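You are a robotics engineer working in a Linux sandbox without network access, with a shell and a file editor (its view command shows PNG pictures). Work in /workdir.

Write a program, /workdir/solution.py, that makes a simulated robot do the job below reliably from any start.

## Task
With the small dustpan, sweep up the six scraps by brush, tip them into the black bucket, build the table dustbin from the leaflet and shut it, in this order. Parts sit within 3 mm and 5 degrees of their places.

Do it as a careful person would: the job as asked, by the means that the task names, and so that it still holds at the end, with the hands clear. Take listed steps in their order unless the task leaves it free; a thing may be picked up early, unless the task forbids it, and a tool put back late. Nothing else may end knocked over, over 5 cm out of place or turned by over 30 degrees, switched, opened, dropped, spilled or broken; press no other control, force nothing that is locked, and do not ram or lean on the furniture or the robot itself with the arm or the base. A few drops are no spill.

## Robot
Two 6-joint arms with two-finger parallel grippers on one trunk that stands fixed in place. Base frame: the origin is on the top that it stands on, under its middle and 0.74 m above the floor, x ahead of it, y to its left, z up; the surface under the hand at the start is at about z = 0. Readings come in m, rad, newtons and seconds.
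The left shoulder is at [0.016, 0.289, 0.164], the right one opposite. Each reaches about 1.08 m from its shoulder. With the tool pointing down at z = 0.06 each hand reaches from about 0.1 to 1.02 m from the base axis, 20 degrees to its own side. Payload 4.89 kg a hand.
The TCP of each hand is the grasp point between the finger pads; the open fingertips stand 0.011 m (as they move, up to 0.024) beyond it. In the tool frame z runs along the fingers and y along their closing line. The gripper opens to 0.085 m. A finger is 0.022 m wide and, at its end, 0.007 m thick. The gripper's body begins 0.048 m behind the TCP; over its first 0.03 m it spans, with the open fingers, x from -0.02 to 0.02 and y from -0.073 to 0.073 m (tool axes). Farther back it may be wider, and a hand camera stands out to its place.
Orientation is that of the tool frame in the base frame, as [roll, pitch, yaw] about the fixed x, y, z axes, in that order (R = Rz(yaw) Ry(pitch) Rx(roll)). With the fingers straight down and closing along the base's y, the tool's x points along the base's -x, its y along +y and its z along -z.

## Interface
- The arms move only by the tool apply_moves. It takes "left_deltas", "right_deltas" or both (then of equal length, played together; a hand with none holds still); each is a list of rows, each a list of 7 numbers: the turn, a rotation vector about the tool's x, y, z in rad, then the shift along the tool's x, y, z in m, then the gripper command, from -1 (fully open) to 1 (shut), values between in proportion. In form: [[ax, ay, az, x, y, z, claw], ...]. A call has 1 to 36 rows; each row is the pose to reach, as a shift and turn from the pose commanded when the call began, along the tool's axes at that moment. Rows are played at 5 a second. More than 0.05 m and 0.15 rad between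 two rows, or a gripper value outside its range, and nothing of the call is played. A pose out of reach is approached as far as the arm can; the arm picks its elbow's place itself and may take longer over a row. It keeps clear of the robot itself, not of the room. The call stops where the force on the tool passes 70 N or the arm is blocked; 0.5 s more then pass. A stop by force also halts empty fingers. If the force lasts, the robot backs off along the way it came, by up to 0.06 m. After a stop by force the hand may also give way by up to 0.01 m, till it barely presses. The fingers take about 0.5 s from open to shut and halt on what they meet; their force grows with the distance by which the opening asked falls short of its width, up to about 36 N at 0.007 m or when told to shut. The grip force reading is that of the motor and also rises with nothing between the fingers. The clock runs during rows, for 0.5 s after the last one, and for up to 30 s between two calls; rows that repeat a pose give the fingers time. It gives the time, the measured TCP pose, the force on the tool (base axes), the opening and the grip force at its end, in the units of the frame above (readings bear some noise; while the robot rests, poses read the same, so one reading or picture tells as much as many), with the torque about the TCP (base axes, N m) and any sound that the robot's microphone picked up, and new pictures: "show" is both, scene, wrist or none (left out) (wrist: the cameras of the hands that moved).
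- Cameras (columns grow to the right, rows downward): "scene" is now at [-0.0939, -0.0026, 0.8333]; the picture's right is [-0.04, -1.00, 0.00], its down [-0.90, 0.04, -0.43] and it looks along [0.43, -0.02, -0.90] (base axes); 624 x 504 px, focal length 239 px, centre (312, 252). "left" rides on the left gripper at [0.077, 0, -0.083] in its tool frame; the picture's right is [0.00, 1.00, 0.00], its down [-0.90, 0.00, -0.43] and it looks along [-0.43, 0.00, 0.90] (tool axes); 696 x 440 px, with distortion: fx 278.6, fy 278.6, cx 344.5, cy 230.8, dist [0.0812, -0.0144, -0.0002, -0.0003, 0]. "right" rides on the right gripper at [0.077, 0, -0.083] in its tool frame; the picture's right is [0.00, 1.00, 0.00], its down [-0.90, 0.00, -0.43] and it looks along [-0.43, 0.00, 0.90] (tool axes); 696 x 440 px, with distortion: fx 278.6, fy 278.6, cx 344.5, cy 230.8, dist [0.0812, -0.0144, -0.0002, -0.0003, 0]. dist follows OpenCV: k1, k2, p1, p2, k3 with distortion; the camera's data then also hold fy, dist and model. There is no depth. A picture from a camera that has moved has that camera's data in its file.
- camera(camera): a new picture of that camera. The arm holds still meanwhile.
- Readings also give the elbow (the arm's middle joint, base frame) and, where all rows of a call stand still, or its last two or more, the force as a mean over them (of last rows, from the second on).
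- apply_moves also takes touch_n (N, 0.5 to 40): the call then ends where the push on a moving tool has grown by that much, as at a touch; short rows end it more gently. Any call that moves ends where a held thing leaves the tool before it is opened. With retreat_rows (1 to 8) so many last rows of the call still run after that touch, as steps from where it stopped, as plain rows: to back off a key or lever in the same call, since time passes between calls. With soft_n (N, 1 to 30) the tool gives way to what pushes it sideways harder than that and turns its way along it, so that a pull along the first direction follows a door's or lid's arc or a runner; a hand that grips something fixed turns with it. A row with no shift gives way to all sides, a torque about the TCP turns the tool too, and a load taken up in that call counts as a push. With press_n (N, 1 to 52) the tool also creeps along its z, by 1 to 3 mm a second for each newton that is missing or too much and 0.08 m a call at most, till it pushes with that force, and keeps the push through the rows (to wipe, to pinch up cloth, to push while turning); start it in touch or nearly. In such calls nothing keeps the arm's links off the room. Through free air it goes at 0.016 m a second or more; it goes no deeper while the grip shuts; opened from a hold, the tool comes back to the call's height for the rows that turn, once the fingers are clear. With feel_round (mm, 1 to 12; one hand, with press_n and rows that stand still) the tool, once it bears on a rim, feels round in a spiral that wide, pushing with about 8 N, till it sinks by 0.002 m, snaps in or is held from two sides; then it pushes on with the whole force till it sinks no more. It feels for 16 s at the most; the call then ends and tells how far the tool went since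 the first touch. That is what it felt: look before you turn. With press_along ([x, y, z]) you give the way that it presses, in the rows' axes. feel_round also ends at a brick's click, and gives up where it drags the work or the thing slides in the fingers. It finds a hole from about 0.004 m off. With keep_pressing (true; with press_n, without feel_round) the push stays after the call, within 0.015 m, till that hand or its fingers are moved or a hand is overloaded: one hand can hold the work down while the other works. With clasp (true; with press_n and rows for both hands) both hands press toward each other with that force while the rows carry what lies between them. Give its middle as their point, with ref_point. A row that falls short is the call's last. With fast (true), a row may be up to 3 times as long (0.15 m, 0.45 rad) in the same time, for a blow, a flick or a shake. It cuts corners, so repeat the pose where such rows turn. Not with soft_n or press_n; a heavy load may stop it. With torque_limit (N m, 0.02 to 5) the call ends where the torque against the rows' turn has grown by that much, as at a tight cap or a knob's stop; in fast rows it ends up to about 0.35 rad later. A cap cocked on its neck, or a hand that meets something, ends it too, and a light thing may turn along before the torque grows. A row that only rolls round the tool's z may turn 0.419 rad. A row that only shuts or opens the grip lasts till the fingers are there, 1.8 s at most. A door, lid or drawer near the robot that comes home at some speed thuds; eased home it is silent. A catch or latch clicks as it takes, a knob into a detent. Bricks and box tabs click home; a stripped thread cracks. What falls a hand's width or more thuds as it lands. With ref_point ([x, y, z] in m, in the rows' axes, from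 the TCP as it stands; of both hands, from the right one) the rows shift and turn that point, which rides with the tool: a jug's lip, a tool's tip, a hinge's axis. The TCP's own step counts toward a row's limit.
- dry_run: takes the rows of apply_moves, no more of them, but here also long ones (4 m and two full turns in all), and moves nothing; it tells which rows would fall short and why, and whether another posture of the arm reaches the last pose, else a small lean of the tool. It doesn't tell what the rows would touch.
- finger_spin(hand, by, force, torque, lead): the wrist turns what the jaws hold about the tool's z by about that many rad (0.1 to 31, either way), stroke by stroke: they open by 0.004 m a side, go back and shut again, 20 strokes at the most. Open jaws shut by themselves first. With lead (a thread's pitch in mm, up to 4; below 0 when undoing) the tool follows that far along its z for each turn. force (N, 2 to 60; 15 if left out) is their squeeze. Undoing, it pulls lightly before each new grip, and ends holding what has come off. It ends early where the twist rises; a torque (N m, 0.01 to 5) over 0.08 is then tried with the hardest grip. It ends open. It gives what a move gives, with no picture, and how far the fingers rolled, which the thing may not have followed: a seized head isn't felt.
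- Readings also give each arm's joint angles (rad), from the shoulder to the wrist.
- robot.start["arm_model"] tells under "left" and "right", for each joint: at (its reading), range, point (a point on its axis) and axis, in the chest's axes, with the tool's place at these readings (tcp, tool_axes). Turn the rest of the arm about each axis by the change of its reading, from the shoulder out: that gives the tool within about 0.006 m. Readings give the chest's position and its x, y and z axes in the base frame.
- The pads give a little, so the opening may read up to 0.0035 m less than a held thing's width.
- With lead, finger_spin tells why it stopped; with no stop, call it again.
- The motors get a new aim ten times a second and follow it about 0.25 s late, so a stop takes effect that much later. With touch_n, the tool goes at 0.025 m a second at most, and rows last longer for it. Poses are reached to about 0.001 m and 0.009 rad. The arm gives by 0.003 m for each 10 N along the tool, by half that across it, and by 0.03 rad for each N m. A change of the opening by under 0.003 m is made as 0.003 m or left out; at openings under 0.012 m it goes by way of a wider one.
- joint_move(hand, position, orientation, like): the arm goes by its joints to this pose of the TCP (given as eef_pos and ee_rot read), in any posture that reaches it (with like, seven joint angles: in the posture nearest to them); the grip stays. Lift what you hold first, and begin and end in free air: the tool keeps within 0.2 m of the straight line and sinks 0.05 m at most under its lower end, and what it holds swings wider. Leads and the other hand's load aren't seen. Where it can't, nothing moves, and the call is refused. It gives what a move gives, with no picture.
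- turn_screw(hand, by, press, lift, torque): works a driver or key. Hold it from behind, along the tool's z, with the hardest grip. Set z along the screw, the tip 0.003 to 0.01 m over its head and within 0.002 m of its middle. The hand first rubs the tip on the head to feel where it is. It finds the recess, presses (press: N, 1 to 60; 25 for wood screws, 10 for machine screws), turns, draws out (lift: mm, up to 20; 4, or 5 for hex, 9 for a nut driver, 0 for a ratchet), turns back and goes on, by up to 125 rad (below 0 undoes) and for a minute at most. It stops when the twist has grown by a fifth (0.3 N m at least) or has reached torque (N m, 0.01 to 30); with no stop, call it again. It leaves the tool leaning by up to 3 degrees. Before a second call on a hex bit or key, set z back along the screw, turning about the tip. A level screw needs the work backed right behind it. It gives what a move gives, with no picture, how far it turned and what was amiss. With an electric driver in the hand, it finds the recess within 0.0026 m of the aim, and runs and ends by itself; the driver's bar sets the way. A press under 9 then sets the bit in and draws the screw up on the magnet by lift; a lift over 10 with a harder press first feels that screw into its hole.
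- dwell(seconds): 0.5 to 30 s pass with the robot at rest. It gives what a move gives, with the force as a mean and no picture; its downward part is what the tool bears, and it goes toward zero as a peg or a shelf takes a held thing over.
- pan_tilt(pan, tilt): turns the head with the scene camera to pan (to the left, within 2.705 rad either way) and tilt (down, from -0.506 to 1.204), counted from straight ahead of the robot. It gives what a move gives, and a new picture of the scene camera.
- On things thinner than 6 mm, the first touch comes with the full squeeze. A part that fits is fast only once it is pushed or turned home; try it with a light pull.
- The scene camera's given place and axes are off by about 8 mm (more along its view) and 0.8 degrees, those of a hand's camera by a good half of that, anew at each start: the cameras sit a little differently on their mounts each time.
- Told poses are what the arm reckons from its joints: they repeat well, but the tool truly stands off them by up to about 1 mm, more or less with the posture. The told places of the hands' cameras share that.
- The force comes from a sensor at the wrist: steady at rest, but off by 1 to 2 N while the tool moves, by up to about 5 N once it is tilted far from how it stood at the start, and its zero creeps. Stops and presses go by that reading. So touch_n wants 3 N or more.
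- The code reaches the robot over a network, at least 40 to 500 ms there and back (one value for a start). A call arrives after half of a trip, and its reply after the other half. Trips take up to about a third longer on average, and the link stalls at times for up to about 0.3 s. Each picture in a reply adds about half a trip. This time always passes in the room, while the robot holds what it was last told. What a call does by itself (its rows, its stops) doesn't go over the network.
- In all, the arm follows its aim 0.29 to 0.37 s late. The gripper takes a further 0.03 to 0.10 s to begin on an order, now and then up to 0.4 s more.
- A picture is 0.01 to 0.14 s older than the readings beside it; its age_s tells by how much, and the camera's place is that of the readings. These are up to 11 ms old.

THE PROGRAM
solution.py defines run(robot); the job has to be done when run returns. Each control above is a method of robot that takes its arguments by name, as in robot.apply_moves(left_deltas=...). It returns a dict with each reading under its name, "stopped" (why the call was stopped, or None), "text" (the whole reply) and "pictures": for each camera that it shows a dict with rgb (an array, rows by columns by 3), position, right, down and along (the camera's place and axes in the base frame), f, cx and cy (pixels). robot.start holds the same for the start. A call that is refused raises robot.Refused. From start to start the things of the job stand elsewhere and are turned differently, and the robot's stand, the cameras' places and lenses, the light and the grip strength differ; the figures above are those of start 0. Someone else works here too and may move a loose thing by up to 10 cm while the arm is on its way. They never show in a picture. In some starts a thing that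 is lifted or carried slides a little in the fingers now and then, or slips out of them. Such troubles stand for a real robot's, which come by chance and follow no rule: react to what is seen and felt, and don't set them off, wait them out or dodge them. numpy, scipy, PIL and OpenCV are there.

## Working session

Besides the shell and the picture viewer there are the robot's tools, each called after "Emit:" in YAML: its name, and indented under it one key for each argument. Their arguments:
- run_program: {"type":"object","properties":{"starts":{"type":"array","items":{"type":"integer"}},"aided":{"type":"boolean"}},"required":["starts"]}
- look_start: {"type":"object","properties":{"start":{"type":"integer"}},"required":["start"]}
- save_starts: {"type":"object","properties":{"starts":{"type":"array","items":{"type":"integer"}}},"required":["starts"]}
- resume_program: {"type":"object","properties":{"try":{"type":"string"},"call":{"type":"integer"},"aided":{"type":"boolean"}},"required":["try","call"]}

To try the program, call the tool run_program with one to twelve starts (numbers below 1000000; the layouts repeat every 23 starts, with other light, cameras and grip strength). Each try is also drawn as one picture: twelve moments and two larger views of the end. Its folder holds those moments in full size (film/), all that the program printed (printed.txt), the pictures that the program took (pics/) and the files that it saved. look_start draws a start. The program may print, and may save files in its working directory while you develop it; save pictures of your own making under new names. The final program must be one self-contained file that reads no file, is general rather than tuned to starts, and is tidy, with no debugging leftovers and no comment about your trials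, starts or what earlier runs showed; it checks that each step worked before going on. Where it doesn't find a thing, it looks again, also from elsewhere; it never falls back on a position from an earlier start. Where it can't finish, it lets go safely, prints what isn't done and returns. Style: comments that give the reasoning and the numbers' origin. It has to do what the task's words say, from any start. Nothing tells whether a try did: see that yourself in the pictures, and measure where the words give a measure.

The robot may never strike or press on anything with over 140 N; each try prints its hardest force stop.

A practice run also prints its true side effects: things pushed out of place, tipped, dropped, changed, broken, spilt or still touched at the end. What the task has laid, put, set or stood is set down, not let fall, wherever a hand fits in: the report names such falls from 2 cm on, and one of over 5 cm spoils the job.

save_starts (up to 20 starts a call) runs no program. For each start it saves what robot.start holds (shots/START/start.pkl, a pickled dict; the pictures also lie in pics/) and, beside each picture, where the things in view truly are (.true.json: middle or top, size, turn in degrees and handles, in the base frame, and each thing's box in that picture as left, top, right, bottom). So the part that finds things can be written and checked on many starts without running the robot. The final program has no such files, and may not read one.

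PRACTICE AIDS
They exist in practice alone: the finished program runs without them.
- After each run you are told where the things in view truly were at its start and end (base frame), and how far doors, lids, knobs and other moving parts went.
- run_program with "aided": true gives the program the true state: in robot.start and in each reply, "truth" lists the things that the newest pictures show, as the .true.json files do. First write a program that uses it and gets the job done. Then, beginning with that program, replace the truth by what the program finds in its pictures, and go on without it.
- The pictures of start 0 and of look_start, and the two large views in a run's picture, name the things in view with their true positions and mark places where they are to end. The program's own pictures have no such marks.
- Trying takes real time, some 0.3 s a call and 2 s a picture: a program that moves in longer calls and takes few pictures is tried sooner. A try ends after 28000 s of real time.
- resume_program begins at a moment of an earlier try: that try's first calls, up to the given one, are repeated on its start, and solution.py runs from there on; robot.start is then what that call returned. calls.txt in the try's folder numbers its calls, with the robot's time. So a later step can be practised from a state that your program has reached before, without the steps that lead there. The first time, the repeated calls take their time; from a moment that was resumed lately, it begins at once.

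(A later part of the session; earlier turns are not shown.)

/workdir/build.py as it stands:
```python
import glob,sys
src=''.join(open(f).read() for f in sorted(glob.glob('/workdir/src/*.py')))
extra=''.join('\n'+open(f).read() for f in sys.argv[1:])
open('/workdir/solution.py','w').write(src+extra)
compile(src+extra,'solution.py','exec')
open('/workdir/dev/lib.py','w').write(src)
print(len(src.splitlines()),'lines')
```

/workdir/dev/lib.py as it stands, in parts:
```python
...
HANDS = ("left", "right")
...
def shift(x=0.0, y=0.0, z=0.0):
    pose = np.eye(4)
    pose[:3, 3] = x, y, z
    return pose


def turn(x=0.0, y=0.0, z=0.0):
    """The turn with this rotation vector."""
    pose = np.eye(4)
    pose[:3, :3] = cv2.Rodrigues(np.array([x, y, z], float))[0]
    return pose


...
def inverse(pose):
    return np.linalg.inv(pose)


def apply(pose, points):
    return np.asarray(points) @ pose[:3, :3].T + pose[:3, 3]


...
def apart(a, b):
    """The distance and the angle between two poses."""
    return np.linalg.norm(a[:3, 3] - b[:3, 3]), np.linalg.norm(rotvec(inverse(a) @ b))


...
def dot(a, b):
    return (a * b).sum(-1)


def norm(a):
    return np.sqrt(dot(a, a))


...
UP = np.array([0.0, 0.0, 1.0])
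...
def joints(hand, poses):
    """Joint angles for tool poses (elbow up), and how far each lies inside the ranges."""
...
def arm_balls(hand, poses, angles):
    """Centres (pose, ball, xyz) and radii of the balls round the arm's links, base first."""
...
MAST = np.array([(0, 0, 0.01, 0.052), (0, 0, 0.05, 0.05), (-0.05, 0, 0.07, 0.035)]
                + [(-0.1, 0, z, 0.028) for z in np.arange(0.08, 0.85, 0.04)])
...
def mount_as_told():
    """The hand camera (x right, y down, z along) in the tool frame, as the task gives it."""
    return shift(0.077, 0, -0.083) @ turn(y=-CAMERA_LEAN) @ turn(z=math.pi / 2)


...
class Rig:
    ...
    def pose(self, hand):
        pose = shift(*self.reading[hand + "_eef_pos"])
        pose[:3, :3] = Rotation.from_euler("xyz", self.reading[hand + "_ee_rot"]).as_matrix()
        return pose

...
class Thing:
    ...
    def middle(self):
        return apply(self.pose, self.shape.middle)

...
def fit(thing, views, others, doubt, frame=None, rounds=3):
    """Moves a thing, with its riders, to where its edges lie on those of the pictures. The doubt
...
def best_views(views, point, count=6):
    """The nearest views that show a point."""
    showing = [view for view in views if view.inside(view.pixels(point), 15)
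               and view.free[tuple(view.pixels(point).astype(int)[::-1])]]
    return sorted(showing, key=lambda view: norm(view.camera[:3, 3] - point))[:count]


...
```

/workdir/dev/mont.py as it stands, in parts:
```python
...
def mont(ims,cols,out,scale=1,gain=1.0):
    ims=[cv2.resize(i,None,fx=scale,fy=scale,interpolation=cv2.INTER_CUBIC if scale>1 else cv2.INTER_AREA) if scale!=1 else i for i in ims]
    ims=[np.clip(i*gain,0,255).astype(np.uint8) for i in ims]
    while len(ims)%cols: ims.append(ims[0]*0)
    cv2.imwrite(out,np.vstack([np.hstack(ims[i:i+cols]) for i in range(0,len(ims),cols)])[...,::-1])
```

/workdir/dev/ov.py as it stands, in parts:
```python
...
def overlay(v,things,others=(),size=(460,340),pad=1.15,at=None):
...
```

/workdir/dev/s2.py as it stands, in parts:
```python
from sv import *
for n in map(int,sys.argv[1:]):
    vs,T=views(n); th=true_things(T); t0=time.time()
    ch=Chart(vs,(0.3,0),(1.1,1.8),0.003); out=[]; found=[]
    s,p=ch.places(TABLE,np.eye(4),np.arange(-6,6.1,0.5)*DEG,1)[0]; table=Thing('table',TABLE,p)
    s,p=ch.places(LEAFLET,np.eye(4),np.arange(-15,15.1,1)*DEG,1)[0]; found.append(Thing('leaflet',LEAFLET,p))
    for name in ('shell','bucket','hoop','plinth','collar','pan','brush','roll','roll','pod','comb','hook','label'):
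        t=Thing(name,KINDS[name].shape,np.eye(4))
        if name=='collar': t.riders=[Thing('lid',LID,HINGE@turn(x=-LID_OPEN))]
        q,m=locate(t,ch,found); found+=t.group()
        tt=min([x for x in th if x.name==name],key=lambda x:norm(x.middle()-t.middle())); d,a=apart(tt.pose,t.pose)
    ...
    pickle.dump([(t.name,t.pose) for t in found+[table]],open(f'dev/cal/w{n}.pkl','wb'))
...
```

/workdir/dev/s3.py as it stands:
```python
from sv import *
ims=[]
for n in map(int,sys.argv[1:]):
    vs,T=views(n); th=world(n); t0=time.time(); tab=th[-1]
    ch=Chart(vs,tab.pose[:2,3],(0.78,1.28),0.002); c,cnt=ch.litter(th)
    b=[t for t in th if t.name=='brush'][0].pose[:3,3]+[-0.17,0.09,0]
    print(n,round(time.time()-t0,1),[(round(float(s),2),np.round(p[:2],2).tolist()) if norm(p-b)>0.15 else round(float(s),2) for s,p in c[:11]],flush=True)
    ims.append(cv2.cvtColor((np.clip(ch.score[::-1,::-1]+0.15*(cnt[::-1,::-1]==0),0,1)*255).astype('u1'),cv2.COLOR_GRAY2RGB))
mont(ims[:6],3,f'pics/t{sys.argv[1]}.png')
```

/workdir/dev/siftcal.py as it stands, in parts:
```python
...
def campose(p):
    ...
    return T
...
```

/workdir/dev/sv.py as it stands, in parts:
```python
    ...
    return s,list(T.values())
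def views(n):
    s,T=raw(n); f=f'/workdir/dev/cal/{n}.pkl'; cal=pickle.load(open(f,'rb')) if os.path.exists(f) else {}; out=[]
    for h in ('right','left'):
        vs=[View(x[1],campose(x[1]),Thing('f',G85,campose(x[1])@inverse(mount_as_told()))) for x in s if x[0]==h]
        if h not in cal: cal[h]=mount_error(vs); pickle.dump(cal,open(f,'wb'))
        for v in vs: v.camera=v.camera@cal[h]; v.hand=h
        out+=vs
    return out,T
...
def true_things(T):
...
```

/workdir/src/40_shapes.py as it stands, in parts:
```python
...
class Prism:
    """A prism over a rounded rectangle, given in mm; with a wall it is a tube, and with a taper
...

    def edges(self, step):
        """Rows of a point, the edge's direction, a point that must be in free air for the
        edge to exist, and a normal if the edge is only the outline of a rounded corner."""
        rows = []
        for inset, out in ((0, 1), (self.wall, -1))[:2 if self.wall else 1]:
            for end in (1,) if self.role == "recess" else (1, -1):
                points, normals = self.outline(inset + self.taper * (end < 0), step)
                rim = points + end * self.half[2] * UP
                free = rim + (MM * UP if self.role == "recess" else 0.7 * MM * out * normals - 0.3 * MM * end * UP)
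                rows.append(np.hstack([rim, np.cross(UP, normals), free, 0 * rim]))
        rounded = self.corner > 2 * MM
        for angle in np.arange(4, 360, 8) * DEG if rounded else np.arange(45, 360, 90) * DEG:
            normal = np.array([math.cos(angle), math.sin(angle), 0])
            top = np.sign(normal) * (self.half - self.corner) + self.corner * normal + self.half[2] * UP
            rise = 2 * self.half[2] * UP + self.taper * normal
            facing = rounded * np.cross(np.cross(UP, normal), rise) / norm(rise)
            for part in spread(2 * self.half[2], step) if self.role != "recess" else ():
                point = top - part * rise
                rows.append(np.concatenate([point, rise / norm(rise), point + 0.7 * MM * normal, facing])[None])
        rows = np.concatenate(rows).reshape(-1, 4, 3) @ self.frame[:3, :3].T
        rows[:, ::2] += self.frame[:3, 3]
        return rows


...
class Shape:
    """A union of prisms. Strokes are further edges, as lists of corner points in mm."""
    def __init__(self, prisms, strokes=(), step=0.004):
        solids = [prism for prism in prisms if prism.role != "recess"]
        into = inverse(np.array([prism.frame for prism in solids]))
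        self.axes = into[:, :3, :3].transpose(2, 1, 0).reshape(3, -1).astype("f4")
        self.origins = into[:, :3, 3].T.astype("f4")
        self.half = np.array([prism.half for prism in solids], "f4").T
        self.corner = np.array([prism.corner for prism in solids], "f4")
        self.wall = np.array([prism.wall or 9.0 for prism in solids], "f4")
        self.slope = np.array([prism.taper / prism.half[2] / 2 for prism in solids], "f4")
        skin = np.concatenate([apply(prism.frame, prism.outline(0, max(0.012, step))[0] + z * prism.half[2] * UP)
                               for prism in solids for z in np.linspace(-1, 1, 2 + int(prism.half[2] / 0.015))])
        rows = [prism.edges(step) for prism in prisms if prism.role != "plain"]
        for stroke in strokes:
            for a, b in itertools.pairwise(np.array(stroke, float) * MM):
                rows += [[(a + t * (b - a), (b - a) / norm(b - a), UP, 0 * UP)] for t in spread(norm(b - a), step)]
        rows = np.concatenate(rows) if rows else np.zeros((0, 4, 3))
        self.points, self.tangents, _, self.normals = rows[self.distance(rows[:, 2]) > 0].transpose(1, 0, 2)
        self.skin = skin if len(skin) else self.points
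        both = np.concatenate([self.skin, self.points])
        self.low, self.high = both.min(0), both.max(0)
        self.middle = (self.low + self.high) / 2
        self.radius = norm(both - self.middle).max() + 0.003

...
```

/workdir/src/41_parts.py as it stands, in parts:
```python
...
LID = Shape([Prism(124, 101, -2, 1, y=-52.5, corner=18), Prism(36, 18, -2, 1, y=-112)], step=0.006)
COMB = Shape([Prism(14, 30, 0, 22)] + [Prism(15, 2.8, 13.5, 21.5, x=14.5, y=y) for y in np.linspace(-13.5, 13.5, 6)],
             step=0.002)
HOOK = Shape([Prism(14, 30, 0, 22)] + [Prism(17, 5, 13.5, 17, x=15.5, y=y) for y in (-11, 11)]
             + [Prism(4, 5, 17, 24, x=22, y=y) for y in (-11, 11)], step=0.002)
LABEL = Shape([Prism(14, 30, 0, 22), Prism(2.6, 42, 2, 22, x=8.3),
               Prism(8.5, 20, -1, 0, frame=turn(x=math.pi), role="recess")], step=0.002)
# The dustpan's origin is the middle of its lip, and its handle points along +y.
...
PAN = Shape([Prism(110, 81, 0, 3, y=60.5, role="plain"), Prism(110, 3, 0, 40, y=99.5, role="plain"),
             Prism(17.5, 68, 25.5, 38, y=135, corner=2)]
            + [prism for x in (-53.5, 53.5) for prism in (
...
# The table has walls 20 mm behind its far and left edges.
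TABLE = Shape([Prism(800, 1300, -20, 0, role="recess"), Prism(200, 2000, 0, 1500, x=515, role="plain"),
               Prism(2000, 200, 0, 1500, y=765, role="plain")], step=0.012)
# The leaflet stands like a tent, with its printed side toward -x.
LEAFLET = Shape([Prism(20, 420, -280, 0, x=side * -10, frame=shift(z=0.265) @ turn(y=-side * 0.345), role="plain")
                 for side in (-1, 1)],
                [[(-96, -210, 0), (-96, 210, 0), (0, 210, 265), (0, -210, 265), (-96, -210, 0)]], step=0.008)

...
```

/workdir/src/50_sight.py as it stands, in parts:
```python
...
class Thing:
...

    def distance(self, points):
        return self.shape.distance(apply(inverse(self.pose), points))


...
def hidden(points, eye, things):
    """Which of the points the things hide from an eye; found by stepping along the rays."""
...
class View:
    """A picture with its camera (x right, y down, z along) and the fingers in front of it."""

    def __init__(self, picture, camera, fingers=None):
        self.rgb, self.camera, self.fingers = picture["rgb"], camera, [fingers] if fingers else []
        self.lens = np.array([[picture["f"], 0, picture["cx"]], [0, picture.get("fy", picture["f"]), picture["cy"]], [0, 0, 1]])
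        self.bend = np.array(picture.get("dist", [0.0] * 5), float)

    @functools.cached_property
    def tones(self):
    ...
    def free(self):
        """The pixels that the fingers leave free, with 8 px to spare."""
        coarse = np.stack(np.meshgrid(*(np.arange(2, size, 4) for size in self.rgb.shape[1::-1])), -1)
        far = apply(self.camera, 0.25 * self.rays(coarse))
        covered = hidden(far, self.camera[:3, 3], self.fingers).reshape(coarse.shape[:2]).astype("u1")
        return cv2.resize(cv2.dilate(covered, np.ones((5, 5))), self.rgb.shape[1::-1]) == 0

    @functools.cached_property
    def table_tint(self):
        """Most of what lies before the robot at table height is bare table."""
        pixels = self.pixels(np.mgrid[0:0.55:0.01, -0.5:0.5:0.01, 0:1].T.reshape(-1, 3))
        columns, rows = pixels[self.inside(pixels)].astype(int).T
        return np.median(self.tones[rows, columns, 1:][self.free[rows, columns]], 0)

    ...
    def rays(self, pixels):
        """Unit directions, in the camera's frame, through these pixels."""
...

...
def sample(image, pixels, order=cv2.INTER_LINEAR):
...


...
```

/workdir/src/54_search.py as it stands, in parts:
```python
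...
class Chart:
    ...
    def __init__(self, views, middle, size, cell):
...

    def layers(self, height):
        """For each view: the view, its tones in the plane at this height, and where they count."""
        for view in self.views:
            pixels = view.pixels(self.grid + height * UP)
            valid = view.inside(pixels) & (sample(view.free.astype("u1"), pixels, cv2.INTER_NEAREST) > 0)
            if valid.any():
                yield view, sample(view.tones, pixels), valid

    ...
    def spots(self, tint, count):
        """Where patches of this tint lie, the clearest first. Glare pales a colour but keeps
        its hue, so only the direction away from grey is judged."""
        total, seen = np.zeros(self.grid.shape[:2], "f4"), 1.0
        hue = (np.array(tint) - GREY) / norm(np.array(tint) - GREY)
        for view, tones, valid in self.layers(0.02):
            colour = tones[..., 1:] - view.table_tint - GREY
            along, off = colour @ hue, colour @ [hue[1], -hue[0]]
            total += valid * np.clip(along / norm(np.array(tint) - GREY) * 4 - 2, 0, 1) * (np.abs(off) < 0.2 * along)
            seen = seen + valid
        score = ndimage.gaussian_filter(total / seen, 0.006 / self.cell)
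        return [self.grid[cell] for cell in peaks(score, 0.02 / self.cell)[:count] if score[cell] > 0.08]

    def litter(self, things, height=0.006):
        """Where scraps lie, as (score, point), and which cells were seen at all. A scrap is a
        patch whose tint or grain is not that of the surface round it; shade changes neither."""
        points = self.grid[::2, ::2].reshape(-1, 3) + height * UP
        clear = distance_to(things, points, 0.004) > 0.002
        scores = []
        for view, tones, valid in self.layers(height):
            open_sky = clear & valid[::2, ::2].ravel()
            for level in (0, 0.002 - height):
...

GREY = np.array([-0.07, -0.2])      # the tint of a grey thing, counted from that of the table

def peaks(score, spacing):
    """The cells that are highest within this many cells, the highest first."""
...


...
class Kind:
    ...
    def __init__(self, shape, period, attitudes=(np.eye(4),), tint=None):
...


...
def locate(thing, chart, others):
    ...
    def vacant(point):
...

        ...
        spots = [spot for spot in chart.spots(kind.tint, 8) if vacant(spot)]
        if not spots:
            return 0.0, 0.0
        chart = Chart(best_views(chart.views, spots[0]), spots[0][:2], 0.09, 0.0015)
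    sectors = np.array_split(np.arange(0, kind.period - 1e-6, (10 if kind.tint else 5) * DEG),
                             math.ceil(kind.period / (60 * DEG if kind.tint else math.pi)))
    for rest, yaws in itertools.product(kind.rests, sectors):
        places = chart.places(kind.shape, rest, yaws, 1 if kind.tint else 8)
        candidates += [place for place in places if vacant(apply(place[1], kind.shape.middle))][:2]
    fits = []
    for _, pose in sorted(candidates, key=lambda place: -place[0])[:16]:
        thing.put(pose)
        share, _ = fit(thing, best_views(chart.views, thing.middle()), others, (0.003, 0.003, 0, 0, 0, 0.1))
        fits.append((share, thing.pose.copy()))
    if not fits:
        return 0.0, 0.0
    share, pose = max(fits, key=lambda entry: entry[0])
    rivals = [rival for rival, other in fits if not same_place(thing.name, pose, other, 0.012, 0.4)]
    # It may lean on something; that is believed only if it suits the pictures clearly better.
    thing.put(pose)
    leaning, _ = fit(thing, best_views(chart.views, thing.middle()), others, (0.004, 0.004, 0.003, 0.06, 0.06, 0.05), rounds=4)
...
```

View /workdir/pics/t0.png

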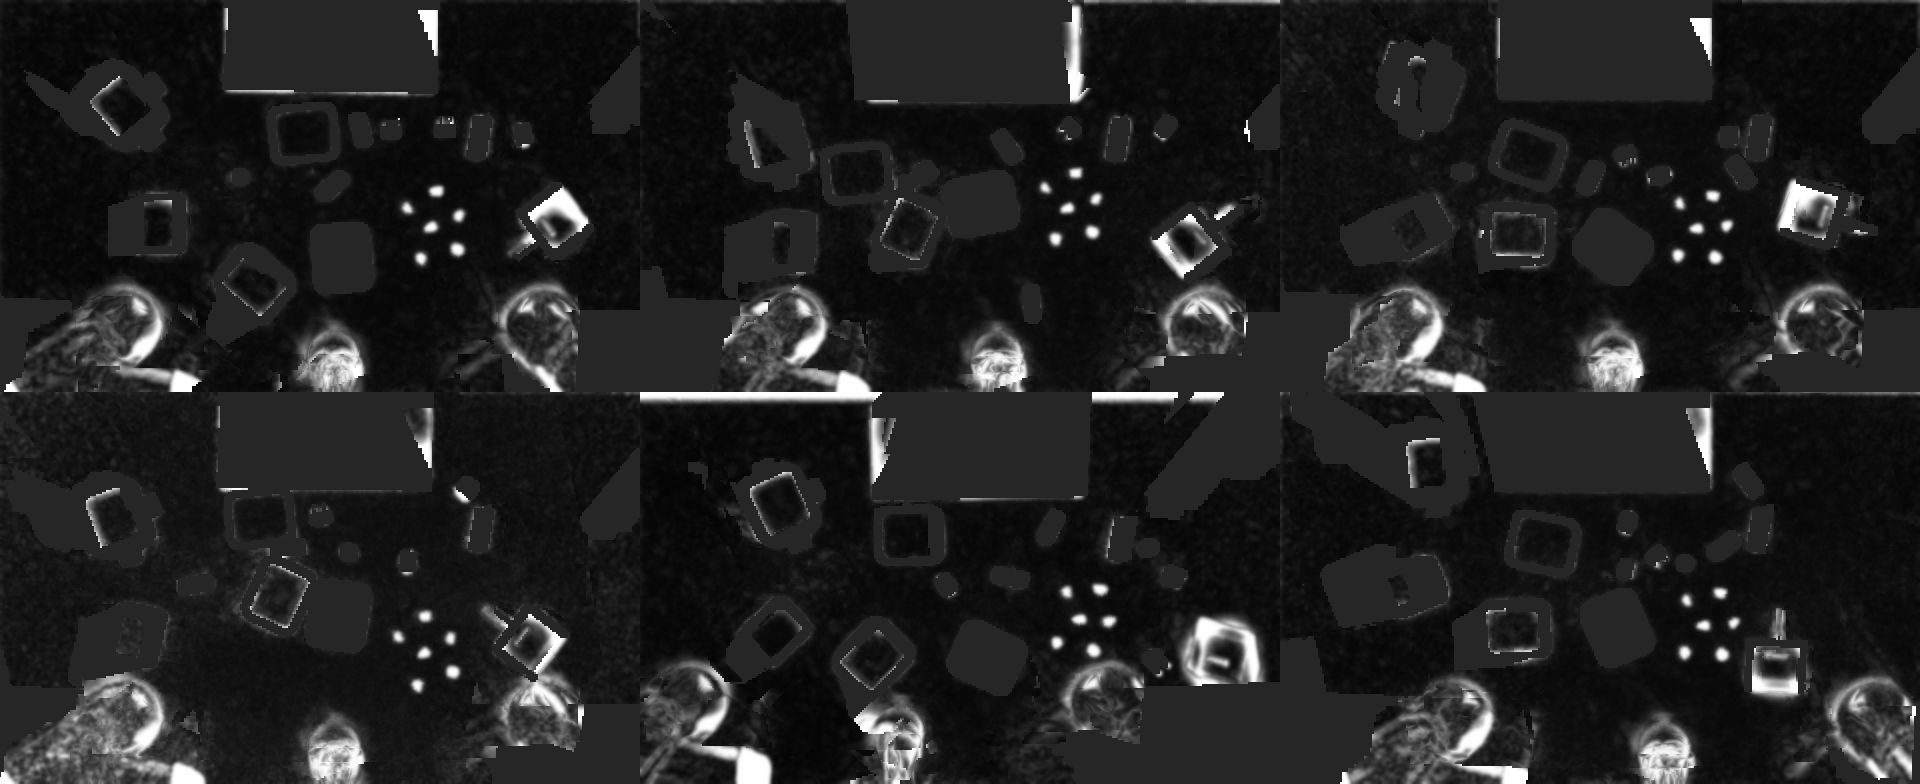

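```bash
cd /workdir && python3 - <<'EOF'
s=open('src/54_search.py').read()
a=s.index('    def litter'); b=s.index('GREY = ')
s=s[:a]+'''    def oddness(self, things, height, where):
        """How much each cell differs in tint or grain from the surface round it (0 to 1; shade
        changes neither), and in how many views it was seen. Only cells in "where" count."""
        points, scores = self.grid[::2, ::2].reshape(-1, 3), [np.full(where.shape, np.nan)]

        def mean(values, weight, sigma):
            weight = weight.astype("f4")[..., None]
            total = cv2.GaussianBlur(np.dstack([values * weight, weight]), (0, 0), sigma / self.cell)
            return total[..., :-1] / (total[..., -1:] + 1e-6)

        for view, tones, valid in self.layers(height, bare=True):
            shown = (valid & where)[::2, ::2].ravel()
            shown[shown] = ~hidden(points[shown] + (height - 0.002) * UP, view.camera[:3, 3], things)
            shown = cv2.erode(shown.reshape(where[::2, ::2].shape).astype("u1"), np.ones((3, 3)))
            valid = cv2.resize(shown, where.shape[::-1], interpolation=cv2.INTER_NEAREST) > 0
            plain = valid
            for _ in range(3):
                stain = norm(mean(tones[..., 1:] - mean(tones[..., 1:], plain, 0.018), valid, 0.002))
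                plain = valid * np.where(stain < 0.04, 1, 0.01)
            grain = np.abs(mean(tones[..., :1] - mean(tones[..., :1], valid, 0.004), valid, 0.001))[..., 0]
            score = mean(np.minimum(stain / 0.12 + grain / 0.3, 1)[..., None], valid, 0.002)[..., 0]
            scores.append(np.where(valid, score, np.nan))
        count = np.isfinite(scores).sum(0)
        median = np.take_along_axis(np.sort(scores, 0), np.maximum(count - 1, 0)[None] // 2, 0)[0]
        return np.nan_to_num(median), count

    def footprints(self, things, spare):
        """The cells that lie under these things, or less than "spare" from that."""
        covered = np.zeros(self.grid.shape[:2], "u1")
        for thing in things:
            for outline in thing.shape.footprints:
                cells = (apply(thing.pose, outline) - self.grid[0, 0])[:, 1::-1] / self.cell
                cv2.fillConvexPoly(covered, cv2.convexHull(np.rint(cells).astype("i4")), 1)
        return ndimage.distance_transform_edt(covered == 0) * self.cell <= spare if covered.any() else covered > 0

    def litter(self, table, things):
        """Where scraps lie on the table, the clearest first, and the bare cells that no view showed."""
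        where = (np.abs(apply(inverse(table.pose), self.grid)[..., :2]) < (0.385, 0.635)).all(-1)
        where &= ~self.footprints([thing for thing in things if thing.lowest() < 0.02], 0.002)
        oddness, count = self.oddness(things, 0.006, where)
        # A scrap is some 18 mm across: this blur leaves it at about 0.8, and a stray edge at 0.3.
        score = ndimage.gaussian_filter(oddness, 0.004 / self.cell)
        self.score = score
        return [self.grid[cell].astype(float) for cell in peaks(score, 0.008 / self.cell) if score[cell] > 0.3], where & (count == 0)


'''+s[b:]
s=s.replace('''    def layers(self, height):
        """For each view: the view, its tones in the plane at this height, and where they count."""''','''    def layers(self, height, bare=False):
        """For each view: the view, its tones in the plane at this height, and where they count."""''')
s=s.replace('''(sample(view.free.astype("u1"), pixels, cv2.INTER_NEAREST) > 0)''','''(sample(view.bare if bare else view.free, pixels, cv2.INTER_NEAREST) > 0)''')
s=s.replace("in self.layers(0.02):","in self.layers(0.02, bare=True):")
open('src/54_search.py','w').write(s)
s=open('src/50_sight.py').read()
s=s.replace('''    def __init__(self, picture, camera, fingers=None):
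        self.rgb, self.camera, self.fingers = picture["rgb"], camera, [fingers] if fingers else []
''','''    def __init__(self, picture, camera, fingers, body=()):
        self.rgb, self.camera, self.fingers, self.body = picture["rgb"], camera, [fingers], body
''')
s=s.replace('''"""A picture with its camera (x right, y down, z along) and the fingers in front of it."""''','''"""A picture with its camera (x right, y down, z along), the fingers in front of it and the
    balls (x, y, z, radius) round the rest of the robot."""''')
s=s.replace('''        return cv2.resize(cv2.dilate(covered, np.ones((5, 5))), self.rgb.shape[1::-1]) == 0
''','''        return 1 - cv2.resize(cv2.dilate(covered, np.ones((5, 5))), self.rgb.shape[1::-1])

    @functools.cached_property
    def bare(self):
        """The free pixels that show no other part of the robot either."""
        coarse = np.stack(np.meshgrid(*(np.arange(2, size, 4) for size in self.rgb.shape[1::-1])), -1)
        centres = apply(inverse(self.camera), self.body[:, :3])
        along = np.maximum(self.rays(coarse) @ centres.T, 0)
        covered = (dot(centres, centres) - along ** 2 < (self.body[:, 3] + 0.012) ** 2).any(1)
        return self.free * (1 - cv2.resize(covered.reshape(coarse.shape[:2]).astype("u1"), self.rgb.shape[1::-1]))
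''')
s=s.replace("[self.free[rows, columns]], 0)","[self.bare[rows, columns] > 0], 0)")
s=s.replace('''    def distance(self, points):
        return self.shape.distance(apply(inverse(self.pose), points))
''','''    def lowest(self):
        return apply(self.pose, self.shape.skin)[:, 2].min()

    def distance(self, points):
        return self.shape.distance(apply(inverse(self.pose), points))
''')
open('src/50_sight.py','w').write(s)
s=open('src/52_calibration.py').read()
s=s.replace('view.free.astype("u1")','view.free')
open('src/52_calibration.py','w').write(s)
s=open('src/40_shapes.py').read()
s=s.replace('''        skin = np.concatenate([apply(prism.frame, prism.outline(0, max(0.012, step))[0] + z * prism.half[2] * UP)
                               for prism in solids for z in np.linspace(-1, 1, 2 + int(prism.half[2] / 0.015))])
''','''        self.footprints = [prism.skin(min(2 * step, 0.012)) for prism in solids]
''').replace('''        self.skin = skin if len(skin) else self.points
''','''        self.skin = np.concatenate(self.footprints)
''').replace('''    def edges(self, step):''','''    def skin(self, step):
        """Points on the sides, with the corners among them."""
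        rings = []
        for z in np.linspace(-1, 1, 2 + int(self.half[2] / 0.015)):
            inset = self.taper * (1 - z) / 2
            reach = self.half[:2] - inset - (1 - math.sqrt(0.5)) * max(self.corner - inset, 0)
            corners = [(x * reach[0], y * reach[1], 0) for x in (-1, 1) for y in (-1, 1)]
            rings.append(np.concatenate([self.outline(inset, step)[0], corners]) + z * self.half[2] * UP)
        return apply(self.frame, np.concatenate(rings))

    def edges(self, step):''')
open('src/40_shapes.py','w').write(s)
s=open('src/41_parts.py').read()
s=s.replace('''TABLE = Shape([Prism(800, 1300, -20, 0, role="recess"), Prism(200, 2000, 0, 1500, x=515, role="plain"),
               Prism(2000, 200, 0, 1500, y=765, role="plain")], step=0.012)''','''TABLE = Shape([Prism(800, 1300, -20, 0, role="recess"), Prism(200, 1600, 0, 1000, x=515, role="plain"),
               Prism(1200, 200, 0, 1000, y=765, role="plain")], step=0.012)''')
s=s.replace('''                 for side in (-1, 1)],
''','''                 for side in (-1, 1)] + [Prism(204, 440, 0, 2, role="plain")],
''')
s=s.replace('''COMB = Shape([Prism(14, 30, 0, 22)] + [Prism(15, 2.8, 13.5, 21.5, x=14.5, y=y) for y in np.linspace(-13.5, 13.5, 6)],
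             step=0.002)
HOOK = Shape([Prism(14, 30, 0, 22)] + [Prism''','''CLIP = [Prism(14, 30, 0, 22), Prism(8.5, 20, -1, 0, frame=turn(x=math.pi), role="recess")]     # with its slot
COMB = Shape(CLIP + [Prism(15, 2.8, 13.5, 21.5, x=14.5, y=y) for y in np.linspace(-13.5, 13.5, 6)], step=0.002)
HOOK = Shape(CLIP + [Prism''').replace('''LABEL = Shape([Prism(14, 30, 0, 22), Prism(2.6, 42, 2, 22, x=8.3),
               Prism(8.5, 20, -1, 0, frame=turn(x=math.pi), role="recess")], step=0.002)''','''LABEL = Shape(CLIP + [Prism(2.6, 42, 2, 22, x=8.3)], [[(-7, -15, 16.5), (-7, 15, 16.5)]], step=0.002)''')
open('src/41_parts.py','w').write(s)
s=open('dev/sv.py').read()
s=s.replace("campose(x[1])@inverse(mount_as_told()))) for x in s if x[0]==h]","campose(x[1])@inverse(mount_as_told())),body(x[3])) for x in s if x[0]==h]")
s=s.replace("def views(n):","""def tool(r,h):
    p=shift(*r[h+'_eef_pos']); p[:3,:3]=Rotation.from_euler('xyz',r[h+'_ee_rot']).as_matrix(); return p
def body(r):
    B=[MAST]
    for h in HANDS:
        P=tool(r,h)[None]; c,rad=arm_balls(h,P,joints(h,P)[0]); B.append(np.c_[c[0],rad][:38])
    return np.concatenate(B)
def views(n):""")
open('dev/sv.py','w').write(s)
s=open('dev/s3.py').read()
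s=s.replace("c,cnt=ch.litter(th)","c,blind=ch.litter(tab,th[:-1]); sc=lambda p:round(float(ch.score[tuple(np.rint((p-ch.grid[0,0])[:2]/ch.cell).astype(int))]),2)").replace("[(round(float(s),2),np.round(p[:2],2).tolist()) if norm(p-b)>0.15 else round(float(s),2) for s,p in c[:11]]","[(sc(p),np.round(p[:2],2).tolist()) if norm(p-b)>0.15 else sc(p) for p in c[:10]]").replace("0.15*(cnt[::-1,::-1]==0)","0.15*blind[::-1,::-1]")
open('dev/s3.py','w').write(s)
EOF
python3 build.py; export OMP_NUM_THREADS=1; (python3 dev/s3.py $(seq 0 11) > /tmp/a.txt 2>&1 &  python3 dev/s3.py $(seq 12 22) > /tmp/b.txt 2>&1; wait); cat /tmp/a.txt /tmp/b.txt | cut -c1-200
```

```text
960 lines
0 2.0 [0.97, 0.96, 0.94, 0.94, 0.92, 0.89, (0.87, [0.31, -0.47]), (0.86, [0.33, -0.46]), (0.86, [0.3, -0.48]), (0.81, [0.28, -0.5])]
1 1.9 [0.97, (0.96, [0.2, -0.34]), (0.96, [0.22, -0.33]), (0.96, [0.18, -0.37]), 0.96, 0.94, 0.93, 0.9, (0.87, [0.55, -0.16]), 0.84]
2 1.8 [(0.98, [0.33, -0.36]), 0.97, 0.97, 0.96, 0.95, 0.95, 0.94, 0.92, 0.87, (0.57, [-0.0, -0.31])]
3 1.9 [0.97, 0.95, 0.94, 0.94, 0.9, 0.87, (0.86, [0.16, -0.41]), (0.85, [0.19, -0.43]), (0.85, [0.17, -0.42]), (0.84, [0.21, -0.45])]
4 1.8 [(1.0, [0.21, -0.62]), (0.99, [0.18, -0.7]), 0.98, 0.96, 0.95, 0.95, (0.95, [0.12, -0.6]), (0.94, [0.1, -0.6]), 0.94, (0.92, [0.11, -0.72])]
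5 1.9 [0.98, 0.96, 0.95, (0.94, [0.12, -0.22]), 0.94, (0.9, [0.11, -0.25]), 0.89, 0.87, (0.5, [0.1, -0.34]), (0.47, [-0.01, 0.28])]
6 1.8 [0.97, 0.96, 0.94, 0.93, (0.9, [0.21, -0.3]), (0.89, [0.23, -0.29]), 0.88, 0.88, (0.87, [0.25, -0.29]), (0.4, [0.11, -0.35])]
7 1.9 [0.97, 0.96, 0.96, 0.95, 0.94, (0.91, [0.34, -0.49]), 0.9, (0.89, [0.34, -0.51]), (0.89, [0.36, -0.54]), (0.89, [0.35, -0.52])]
8 1.8 [0.97, 0.96, 0.96, 0.95, (0.94, [0.17, -0.39]), 0.94, (0.93, [0.17, -0.41]), (0.93, [0.17, -0.44]), 0.87, (0.68, [0.28, -0.46])]
9 1.9 [0.97, 0.96, 0.95, 0.95, (0.93, [0.3, -0.5]), 0.93, (0.92, [0.3, -0.54]), 0.86, (0.5, [-0.01, 0.29]), (0.45, [0.19, -0.57])]
10 1.8 [0.97, 0.96, 0.95, 0.94, (0.94, [0.33, -0.5]), 0.93, (0.92, [0.34, -0.53]), 0.9, (0.89, [0.34, -0.55]), (0.58, [-0.01, 0.29])]
11 1.8 [0.96, 0.95, 0.95, (0.95, [0.16, -0.44]), 0.94, (0.93, [0.17, -0.47]), (0.93, [0.18, -0.49]), 0.91, 0.87, (0.55, [0.2, 0.26])]
12 2.0 [0.97, 0.95, 0.94, 0.94, (0.92, [0.21, -0.53]), 0.9, 0.88, (0.87, [0.18, -0.49]), (0.42, [0.11, -0.35]), (0.37, [0.3, -0.43])]
13 1.9 [0.97, 0.96, 0.95, (0.94, [0.03, -0.28]), (0.94, [0.04, -0.29]), 0.94, (0.94, [0.03, -0.26]), (0.93, [0.02, -0.24]), 0.9, 0.88]
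14 1.9 [0.97, 0.95, 0.94, 0.94, 0.91, 0.84, (0.83, [0.29, -0.43]), (0.82, [0.27, -0.44]), (0.82, [0.24, -0.45]), (0.65, [-0.01, -0.32])]
15 1.9 [0.97, 0.95, 0.94, 0.94, 0.9, 0.86, (0.85, [0.34, -0.47]), (0.85, [0.37, -0.45]), (0.84, [0.32, -0.47]), (0.7, [0.45, -0.51])]
16 1.8 [0.98, 0.95, 0.95, 0.94, (0.93, [0.38, -0.53]), 0.93, (0.93, [0.37, -0.56]), (0.9, [0.38, -0.51]), 0.89, (0.55, [-0.01, 0.29])]
17 1.8 [(0.98, [0.12, -0.25]), 0.97, 0.95, 0.94, 0.93, 0.88, 0.84, (0.62, [0.7, 0.73]), (0.46, [0.11, -0.35]), (0.44, [-0.01, -0.34])]
18 1.8 [(0.98, [0.69, 0.29]), 0.97, 0.97, 0.97, 0.95, 0.95, 0.94, 0.9, 0.89, (0.69, [0.55, -0.18])]
19 1.9 [0.98, 0.97, 0.97, (0.96, [0.42, -0.35]), 0.95, 0.95, 0.94, (0.93, [0.4, -0.33]), 0.91, 0.86]
20 1.8 [0.97, 0.96, (0.95, [0.42, -0.3]), 0.95, 0.89, 0.88, (0.53, [-0.02, 0.29]), (0.48, [0.43, -0.5]), (0.33, [0.42, 0.36]), (0.33, [0.42, 0.35])]
21 1.8 [(0.97, [0.25, -0.36]), 0.96, (0.96, [0.3, -0.38]), 0.96, 0.95, 0.94, 0.89, 0.87, (0.45, [0.11, -0.35]), (0.36, [0.03, -0.34])]
22 1.8 [(0.99, [0.12, -0.27]), (0.99, [0.12, -0.25]), 0.98, (0.98, [0.13, -0.23]), (0.97, [0.13, -0.22]), 0.96, 0.95, 0.94, 0.9, 0.85]
```

```bash
cd /workdir && python3 - <<'EOF'
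s=open('src/41_parts.py').read()
s=s.replace('''             Prism(17.5, 68, 25.5, 38, y=135, corner=2)]''','''             Prism(110, 20, -0.5, 0, y=10.5, frame=turn(x=0.14), role="plain"), Prism(17.5, 68, 25.5, 38, y=135, corner=2)]''')
open('src/41_parts.py','w').write(s)
s=open('src/54_search.py').read()
s=s.replace('''        oddness, count = self.oddness(things, 0.006, where)
''','''        for x, y, radius in FEET:
            where &= norm(self.grid - (x, y, 0)) > radius
        oddness, count = self.oddness(things, 0.006, where)
''').replace("if score[cell] > 0.3]","if score[cell] > 0.4]").replace("(0.385, 0.635)","(0.38, 0.63)").replace("if thing.lowest() < 0.02], 0.002)","if thing.lowest() < 0.02], 0.003)")
s=s.replace('''GREY = np''','''FEET = ((0.06, 0.42, 0.1), (0.06, -0.42, 0.1), (0, 0, 0.07))      # the robot's, with the shade round them
GREY = np''')
s=s.replace("if vacant(apply(place[1], kind.shape.middle))][:2]","if vacant(apply(place[1], kind.shape.middle))][:4]")
s=s.replace("(0.003, 0.003, 0, 0, 0, 0.1))","(0.004, 0.004, 0, 0, 0, 0.1))")
open('src/54_search.py','w').write(s)
EOF
python3 build.py; export OMP_NUM_THREADS=1; (python3 dev/s2.py $(seq 0 11) > /tmp/c.txt; python3 dev/s3.py $(seq 0 11) > /tmp/a.txt 2>&1 ) & (python3 dev/s2.py $(seq 12 22) > /tmp/d.txt; python3 dev/s3.py $(seq 12 22) > /tmp/b.txt 2>&1); wait; cat /tmp/a.txt /tmp/b.txt | cut -c1-200; cat /tmp/c.txt /tmp/d.txt | awk -F'|' '{s=$1; for(i=3;i<=NF;i++) if($i~/!!/) s=s" | "$i; if(s!=$1) print s}'
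```

```text
963 lines
0 1.9 [(0.99, [0.54, -0.2]), (0.99, [0.52, 0.08]), (0.98, [0.54, 0.21]), 0.97, 0.96, (0.95, [0.54, -0.13]), 0.94, 0.94, 0.92, (0.9, [0.56, -0.14])]
1 1.8 [(0.97, [0.53, -0.16]), 0.97, (0.96, [0.52, 0.25]), 0.96, (0.94, [0.52, -0.08]), 0.94, 0.93, (0.93, [0.55, -0.09]), 0.9, 0.84]
2 1.8 [(1.0, [0.53, -0.19]), (0.99, [0.53, 0.22]), 0.97, 0.95, (0.95, [0.53, -0.12]), 0.95, 0.94, (0.94, [0.55, -0.12]), 0.92, 0.87]
3 1.8 [(0.97, [0.53, -0.19]), 0.97, (0.95, [0.55, -0.12]), (0.95, [0.53, -0.11]), 0.95, 0.94, 0.94, 0.9, 0.87, (0.74, [0.53, 0.22])]
4 1.8 [(1.0, [0.21, -0.62]), (1.0, [0.12, -0.73]), (0.99, [0.18, -0.7]), 0.96, (0.96, [0.48, -0.37]), 0.95, (0.95, [0.12, -0.6]), 0.95, 0.94, (0.94, [0.1, -0.6])]
5 1.8 [(1.0, [0.53, -0.08]), (0.99, [0.53, 0.32]), 0.98, (0.97, [0.53, -0.01]), 0.96, 0.95, (0.94, [0.69, 0.34]), (0.94, [0.68, 0.34]), 0.94, (0.9, [0.55, -0.01])]
6 1.8 [0.97, 0.96, 0.94, 0.93, (0.92, [0.54, -0.02]), (0.91, [0.68, 0.33]), (0.9, [0.54, -0.1]), (0.89, [0.56, -0.02]), 0.88, 0.88]
7 1.8 [0.97, 0.96, 0.96, 0.95, 0.94, (0.94, [0.52, 0.14]), (0.92, [0.52, -0.27]), 0.9, (0.89, [0.52, -0.19]), (0.79, [0.54, -0.2])]
8 1.8 [(0.99, [0.53, -0.23]), (0.99, [0.53, 0.18]), 0.97, 0.96, 0.96, 0.95, (0.94, [0.53, -0.16]), 0.94, (0.92, [0.55, -0.16]), 0.87]
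9 1.8 [0.97, (0.96, [0.53, 0.12]), 0.96, 0.95, 0.95, (0.94, [0.53, -0.21]), 0.93, (0.91, [0.55, -0.22]), 0.86, (0.76, [0.52, -0.28])]
10 1.8 [(0.98, [0.53, -0.3]), 0.97, 0.96, (0.95, [0.53, 0.1]), 0.95, 0.94, (0.94, [0.53, -0.24]), 0.93, 0.9, (0.88, [0.56, -0.25])]
11 1.7 [(0.98, [0.51, 0.12]), 0.96, (0.96, [0.52, -0.08]), 0.95, 0.95, (0.94, [0.54, 0.25]), 0.94, (0.93, [0.55, -0.09]), 0.91, (0.9, [0.68, 0.26])]
12 1.9 [0.97, 0.95, 0.94, 0.94, (0.91, [0.53, -0.16]), (0.9, [0.55, -0.17]), 0.9, 0.88, (0.85, [0.54, 0.17]), (0.82, [0.53, -0.23])]
13 1.9 [(1.0, [0.45, 0.51]), (1.0, [0.4, 0.42]), (1.0, [0.41, 0.48]), (0.99, [0.61, 0.53]), (0.99, [0.49, 0.51]), (0.98, [0.54, -0.08]), (0.98, [0.41, 0.44]), 0.97, 0.96, 0.95]
14 1.9 [(0.98, [0.53, -0.19]), (0.98, [0.53, 0.22]), 0.97, 0.95, (0.94, [0.55, -0.12]), 0.94, (0.94, [0.53, -0.11]), 0.94, 0.91, 0.84]
15 1.9 [(0.99, [0.66, 0.43]), 0.97, (0.96, [0.53, -0.12]), (0.95, [0.53, -0.05]), 0.95, (0.95, [0.56, -0.05]), 0.94, 0.94, (0.94, [0.64, 0.41]), 0.9]
16 1.8 [(0.98, [0.5, 0.04]), 0.98, (0.97, [0.53, -0.29]), (0.96, [0.53, -0.21]), 0.95, 0.95, (0.94, [0.53, 0.12]), 0.94, 0.93, (0.9, [0.55, -0.22])]
17 1.9 [(0.97, [0.51, 0.22]), 0.97, 0.95, 0.94, (0.93, [0.55, -0.01]), 0.93, (0.92, [0.53, -0.01]), 0.88, (0.85, [0.53, -0.09]), 0.84]
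18 1.9 [0.97, (0.95, [0.55, -0.11]), 0.95, 0.95, 0.94, (0.91, [0.53, -0.1]), 0.9, (0.89, [0.53, -0.17]), (0.89, [0.55, -0.08]), (0.89, [0.51, 0.18])]
19 1.9 [(0.99, [0.54, -0.23]), 0.97, (0.96, [0.42, -0.35]), 0.95, (0.95, [0.5, 0.18]), 0.95, (0.94, [0.55, -0.17]), (0.94, [0.53, -0.16]), 0.94, (0.93, [0.4, -0.33])]
20 1.9 [(0.99, [0.53, -0.28]), 0.97, (0.96, [0.53, -0.24]), 0.96, (0.96, [0.53, -0.22]), (0.95, [0.42, -0.3]), 0.95, 0.89, (0.89, [0.53, 0.12]), 0.88]
21 2.0 [0.96, 0.96, (0.96, [0.53, -0.08]), 0.95, (0.95, [0.54, 0.25]), 0.94, (0.92, [0.53, -0.16]), (0.9, [0.55, -0.09]), 0.89, 0.87]
22 1.9 [0.98, 0.96, 0.95, (0.94, [0.54, -0.02]), 0.94, (0.94, [0.54, -0.1]), 0.9, (0.89, [0.56, -0.02]), (0.88, [0.53, 0.31]), 0.85]
1 | com 56+10 !!7mm 42deg t43/42
3 | com 45+2 !!26mm 90deg t0/90
4 | pan 29+5 !!882mm 50deg t0/0 | bru 61+32 !!5mm 180deg t0/6 | com 67+16 !!8mm 172deg t0/96
7 | com 55+2 !!10mm 180deg t0/90
10 | com 49+13 !!22mm 180deg t0/179
11 | pan 51+16 !!7mm 1deg t0/0
13 | col 41+0 !!290mm 74deg t0/0 | pan 51+21 !!6mm 1deg t0/0
15 | she 63+37 !!10mm 6deg t6/6 | col 56+16 !!6mm 2deg t0/2
16 | pan 64+32 !!6mm 0deg t0/0
19 | com 52+4 !!42mm 162deg t0/42
22 | buc 64+38 !!6mm 1deg t0/1 | col 57+14 !!5mm 1deg t0/1 | pan 65+24 !!5mm 0deg t0/0
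```

```bash
cd /workdir && sed -i 's/Prism(204, 440, 0, 2, role="plain")/Prism(204, 440, -3, -2, role="plain")/' src/41_parts.py && python3 build.py && cat > dev/s4.py <<'EOF'
from sv import *
from ov import overlay
ims=[]
for n,name in ((3,'comb'),(4,'comb'),(7,'comb'),(10,'comb'),(19,'comb'),(11,'pan')):
    vs,T=views(n); th=true_things(T); t=[x for x in th if x.name==name][0]; p=t.pose.copy(); bv=best_views(vs,t.middle())
    q=fit(t,bv,th,[.001,.001,0,0,0,.02]); print(n,q,np.round(apart(p,t.pose),3),[v.hand[0] for v in bv])
    ims+=[overlay(v,[t],th,size=(200,200),pad=1.5) for v in bv]+[np.zeros((200,200,3),'u1')]*(6-len(bv))
mont(ims,9,'pics/t.png')
EOF
python3 dev/s4.py
```

```text
963 lines
3 (np.float64(0.5751016421486346), 1500) [0.001 0.006] ['r', 'r', 'r', 'r', 'r', 'l']
4 (np.float64(0.648954341343786), 275) [0.001 0.012] ['r']
7 (np.float64(0.7154278196877402), 1478) [0.001 0.003] ['r', 'l', 'l', 'l', 'l', 'l']
10 (np.float64(0.6508742956946699), 1461) [0.001 0.004] ['r', 'r', 'r', 'r', 'l', 'l']
19 (np.float64(0.7366248522885549), 701) [0.001 0.008] ['r', 'r', 'r', 'r', 'l', 'l']
11 (np.float64(0.5048656462321347), 1388) [0.004 0.015] ['r', 'r', 'r', 'r']
```

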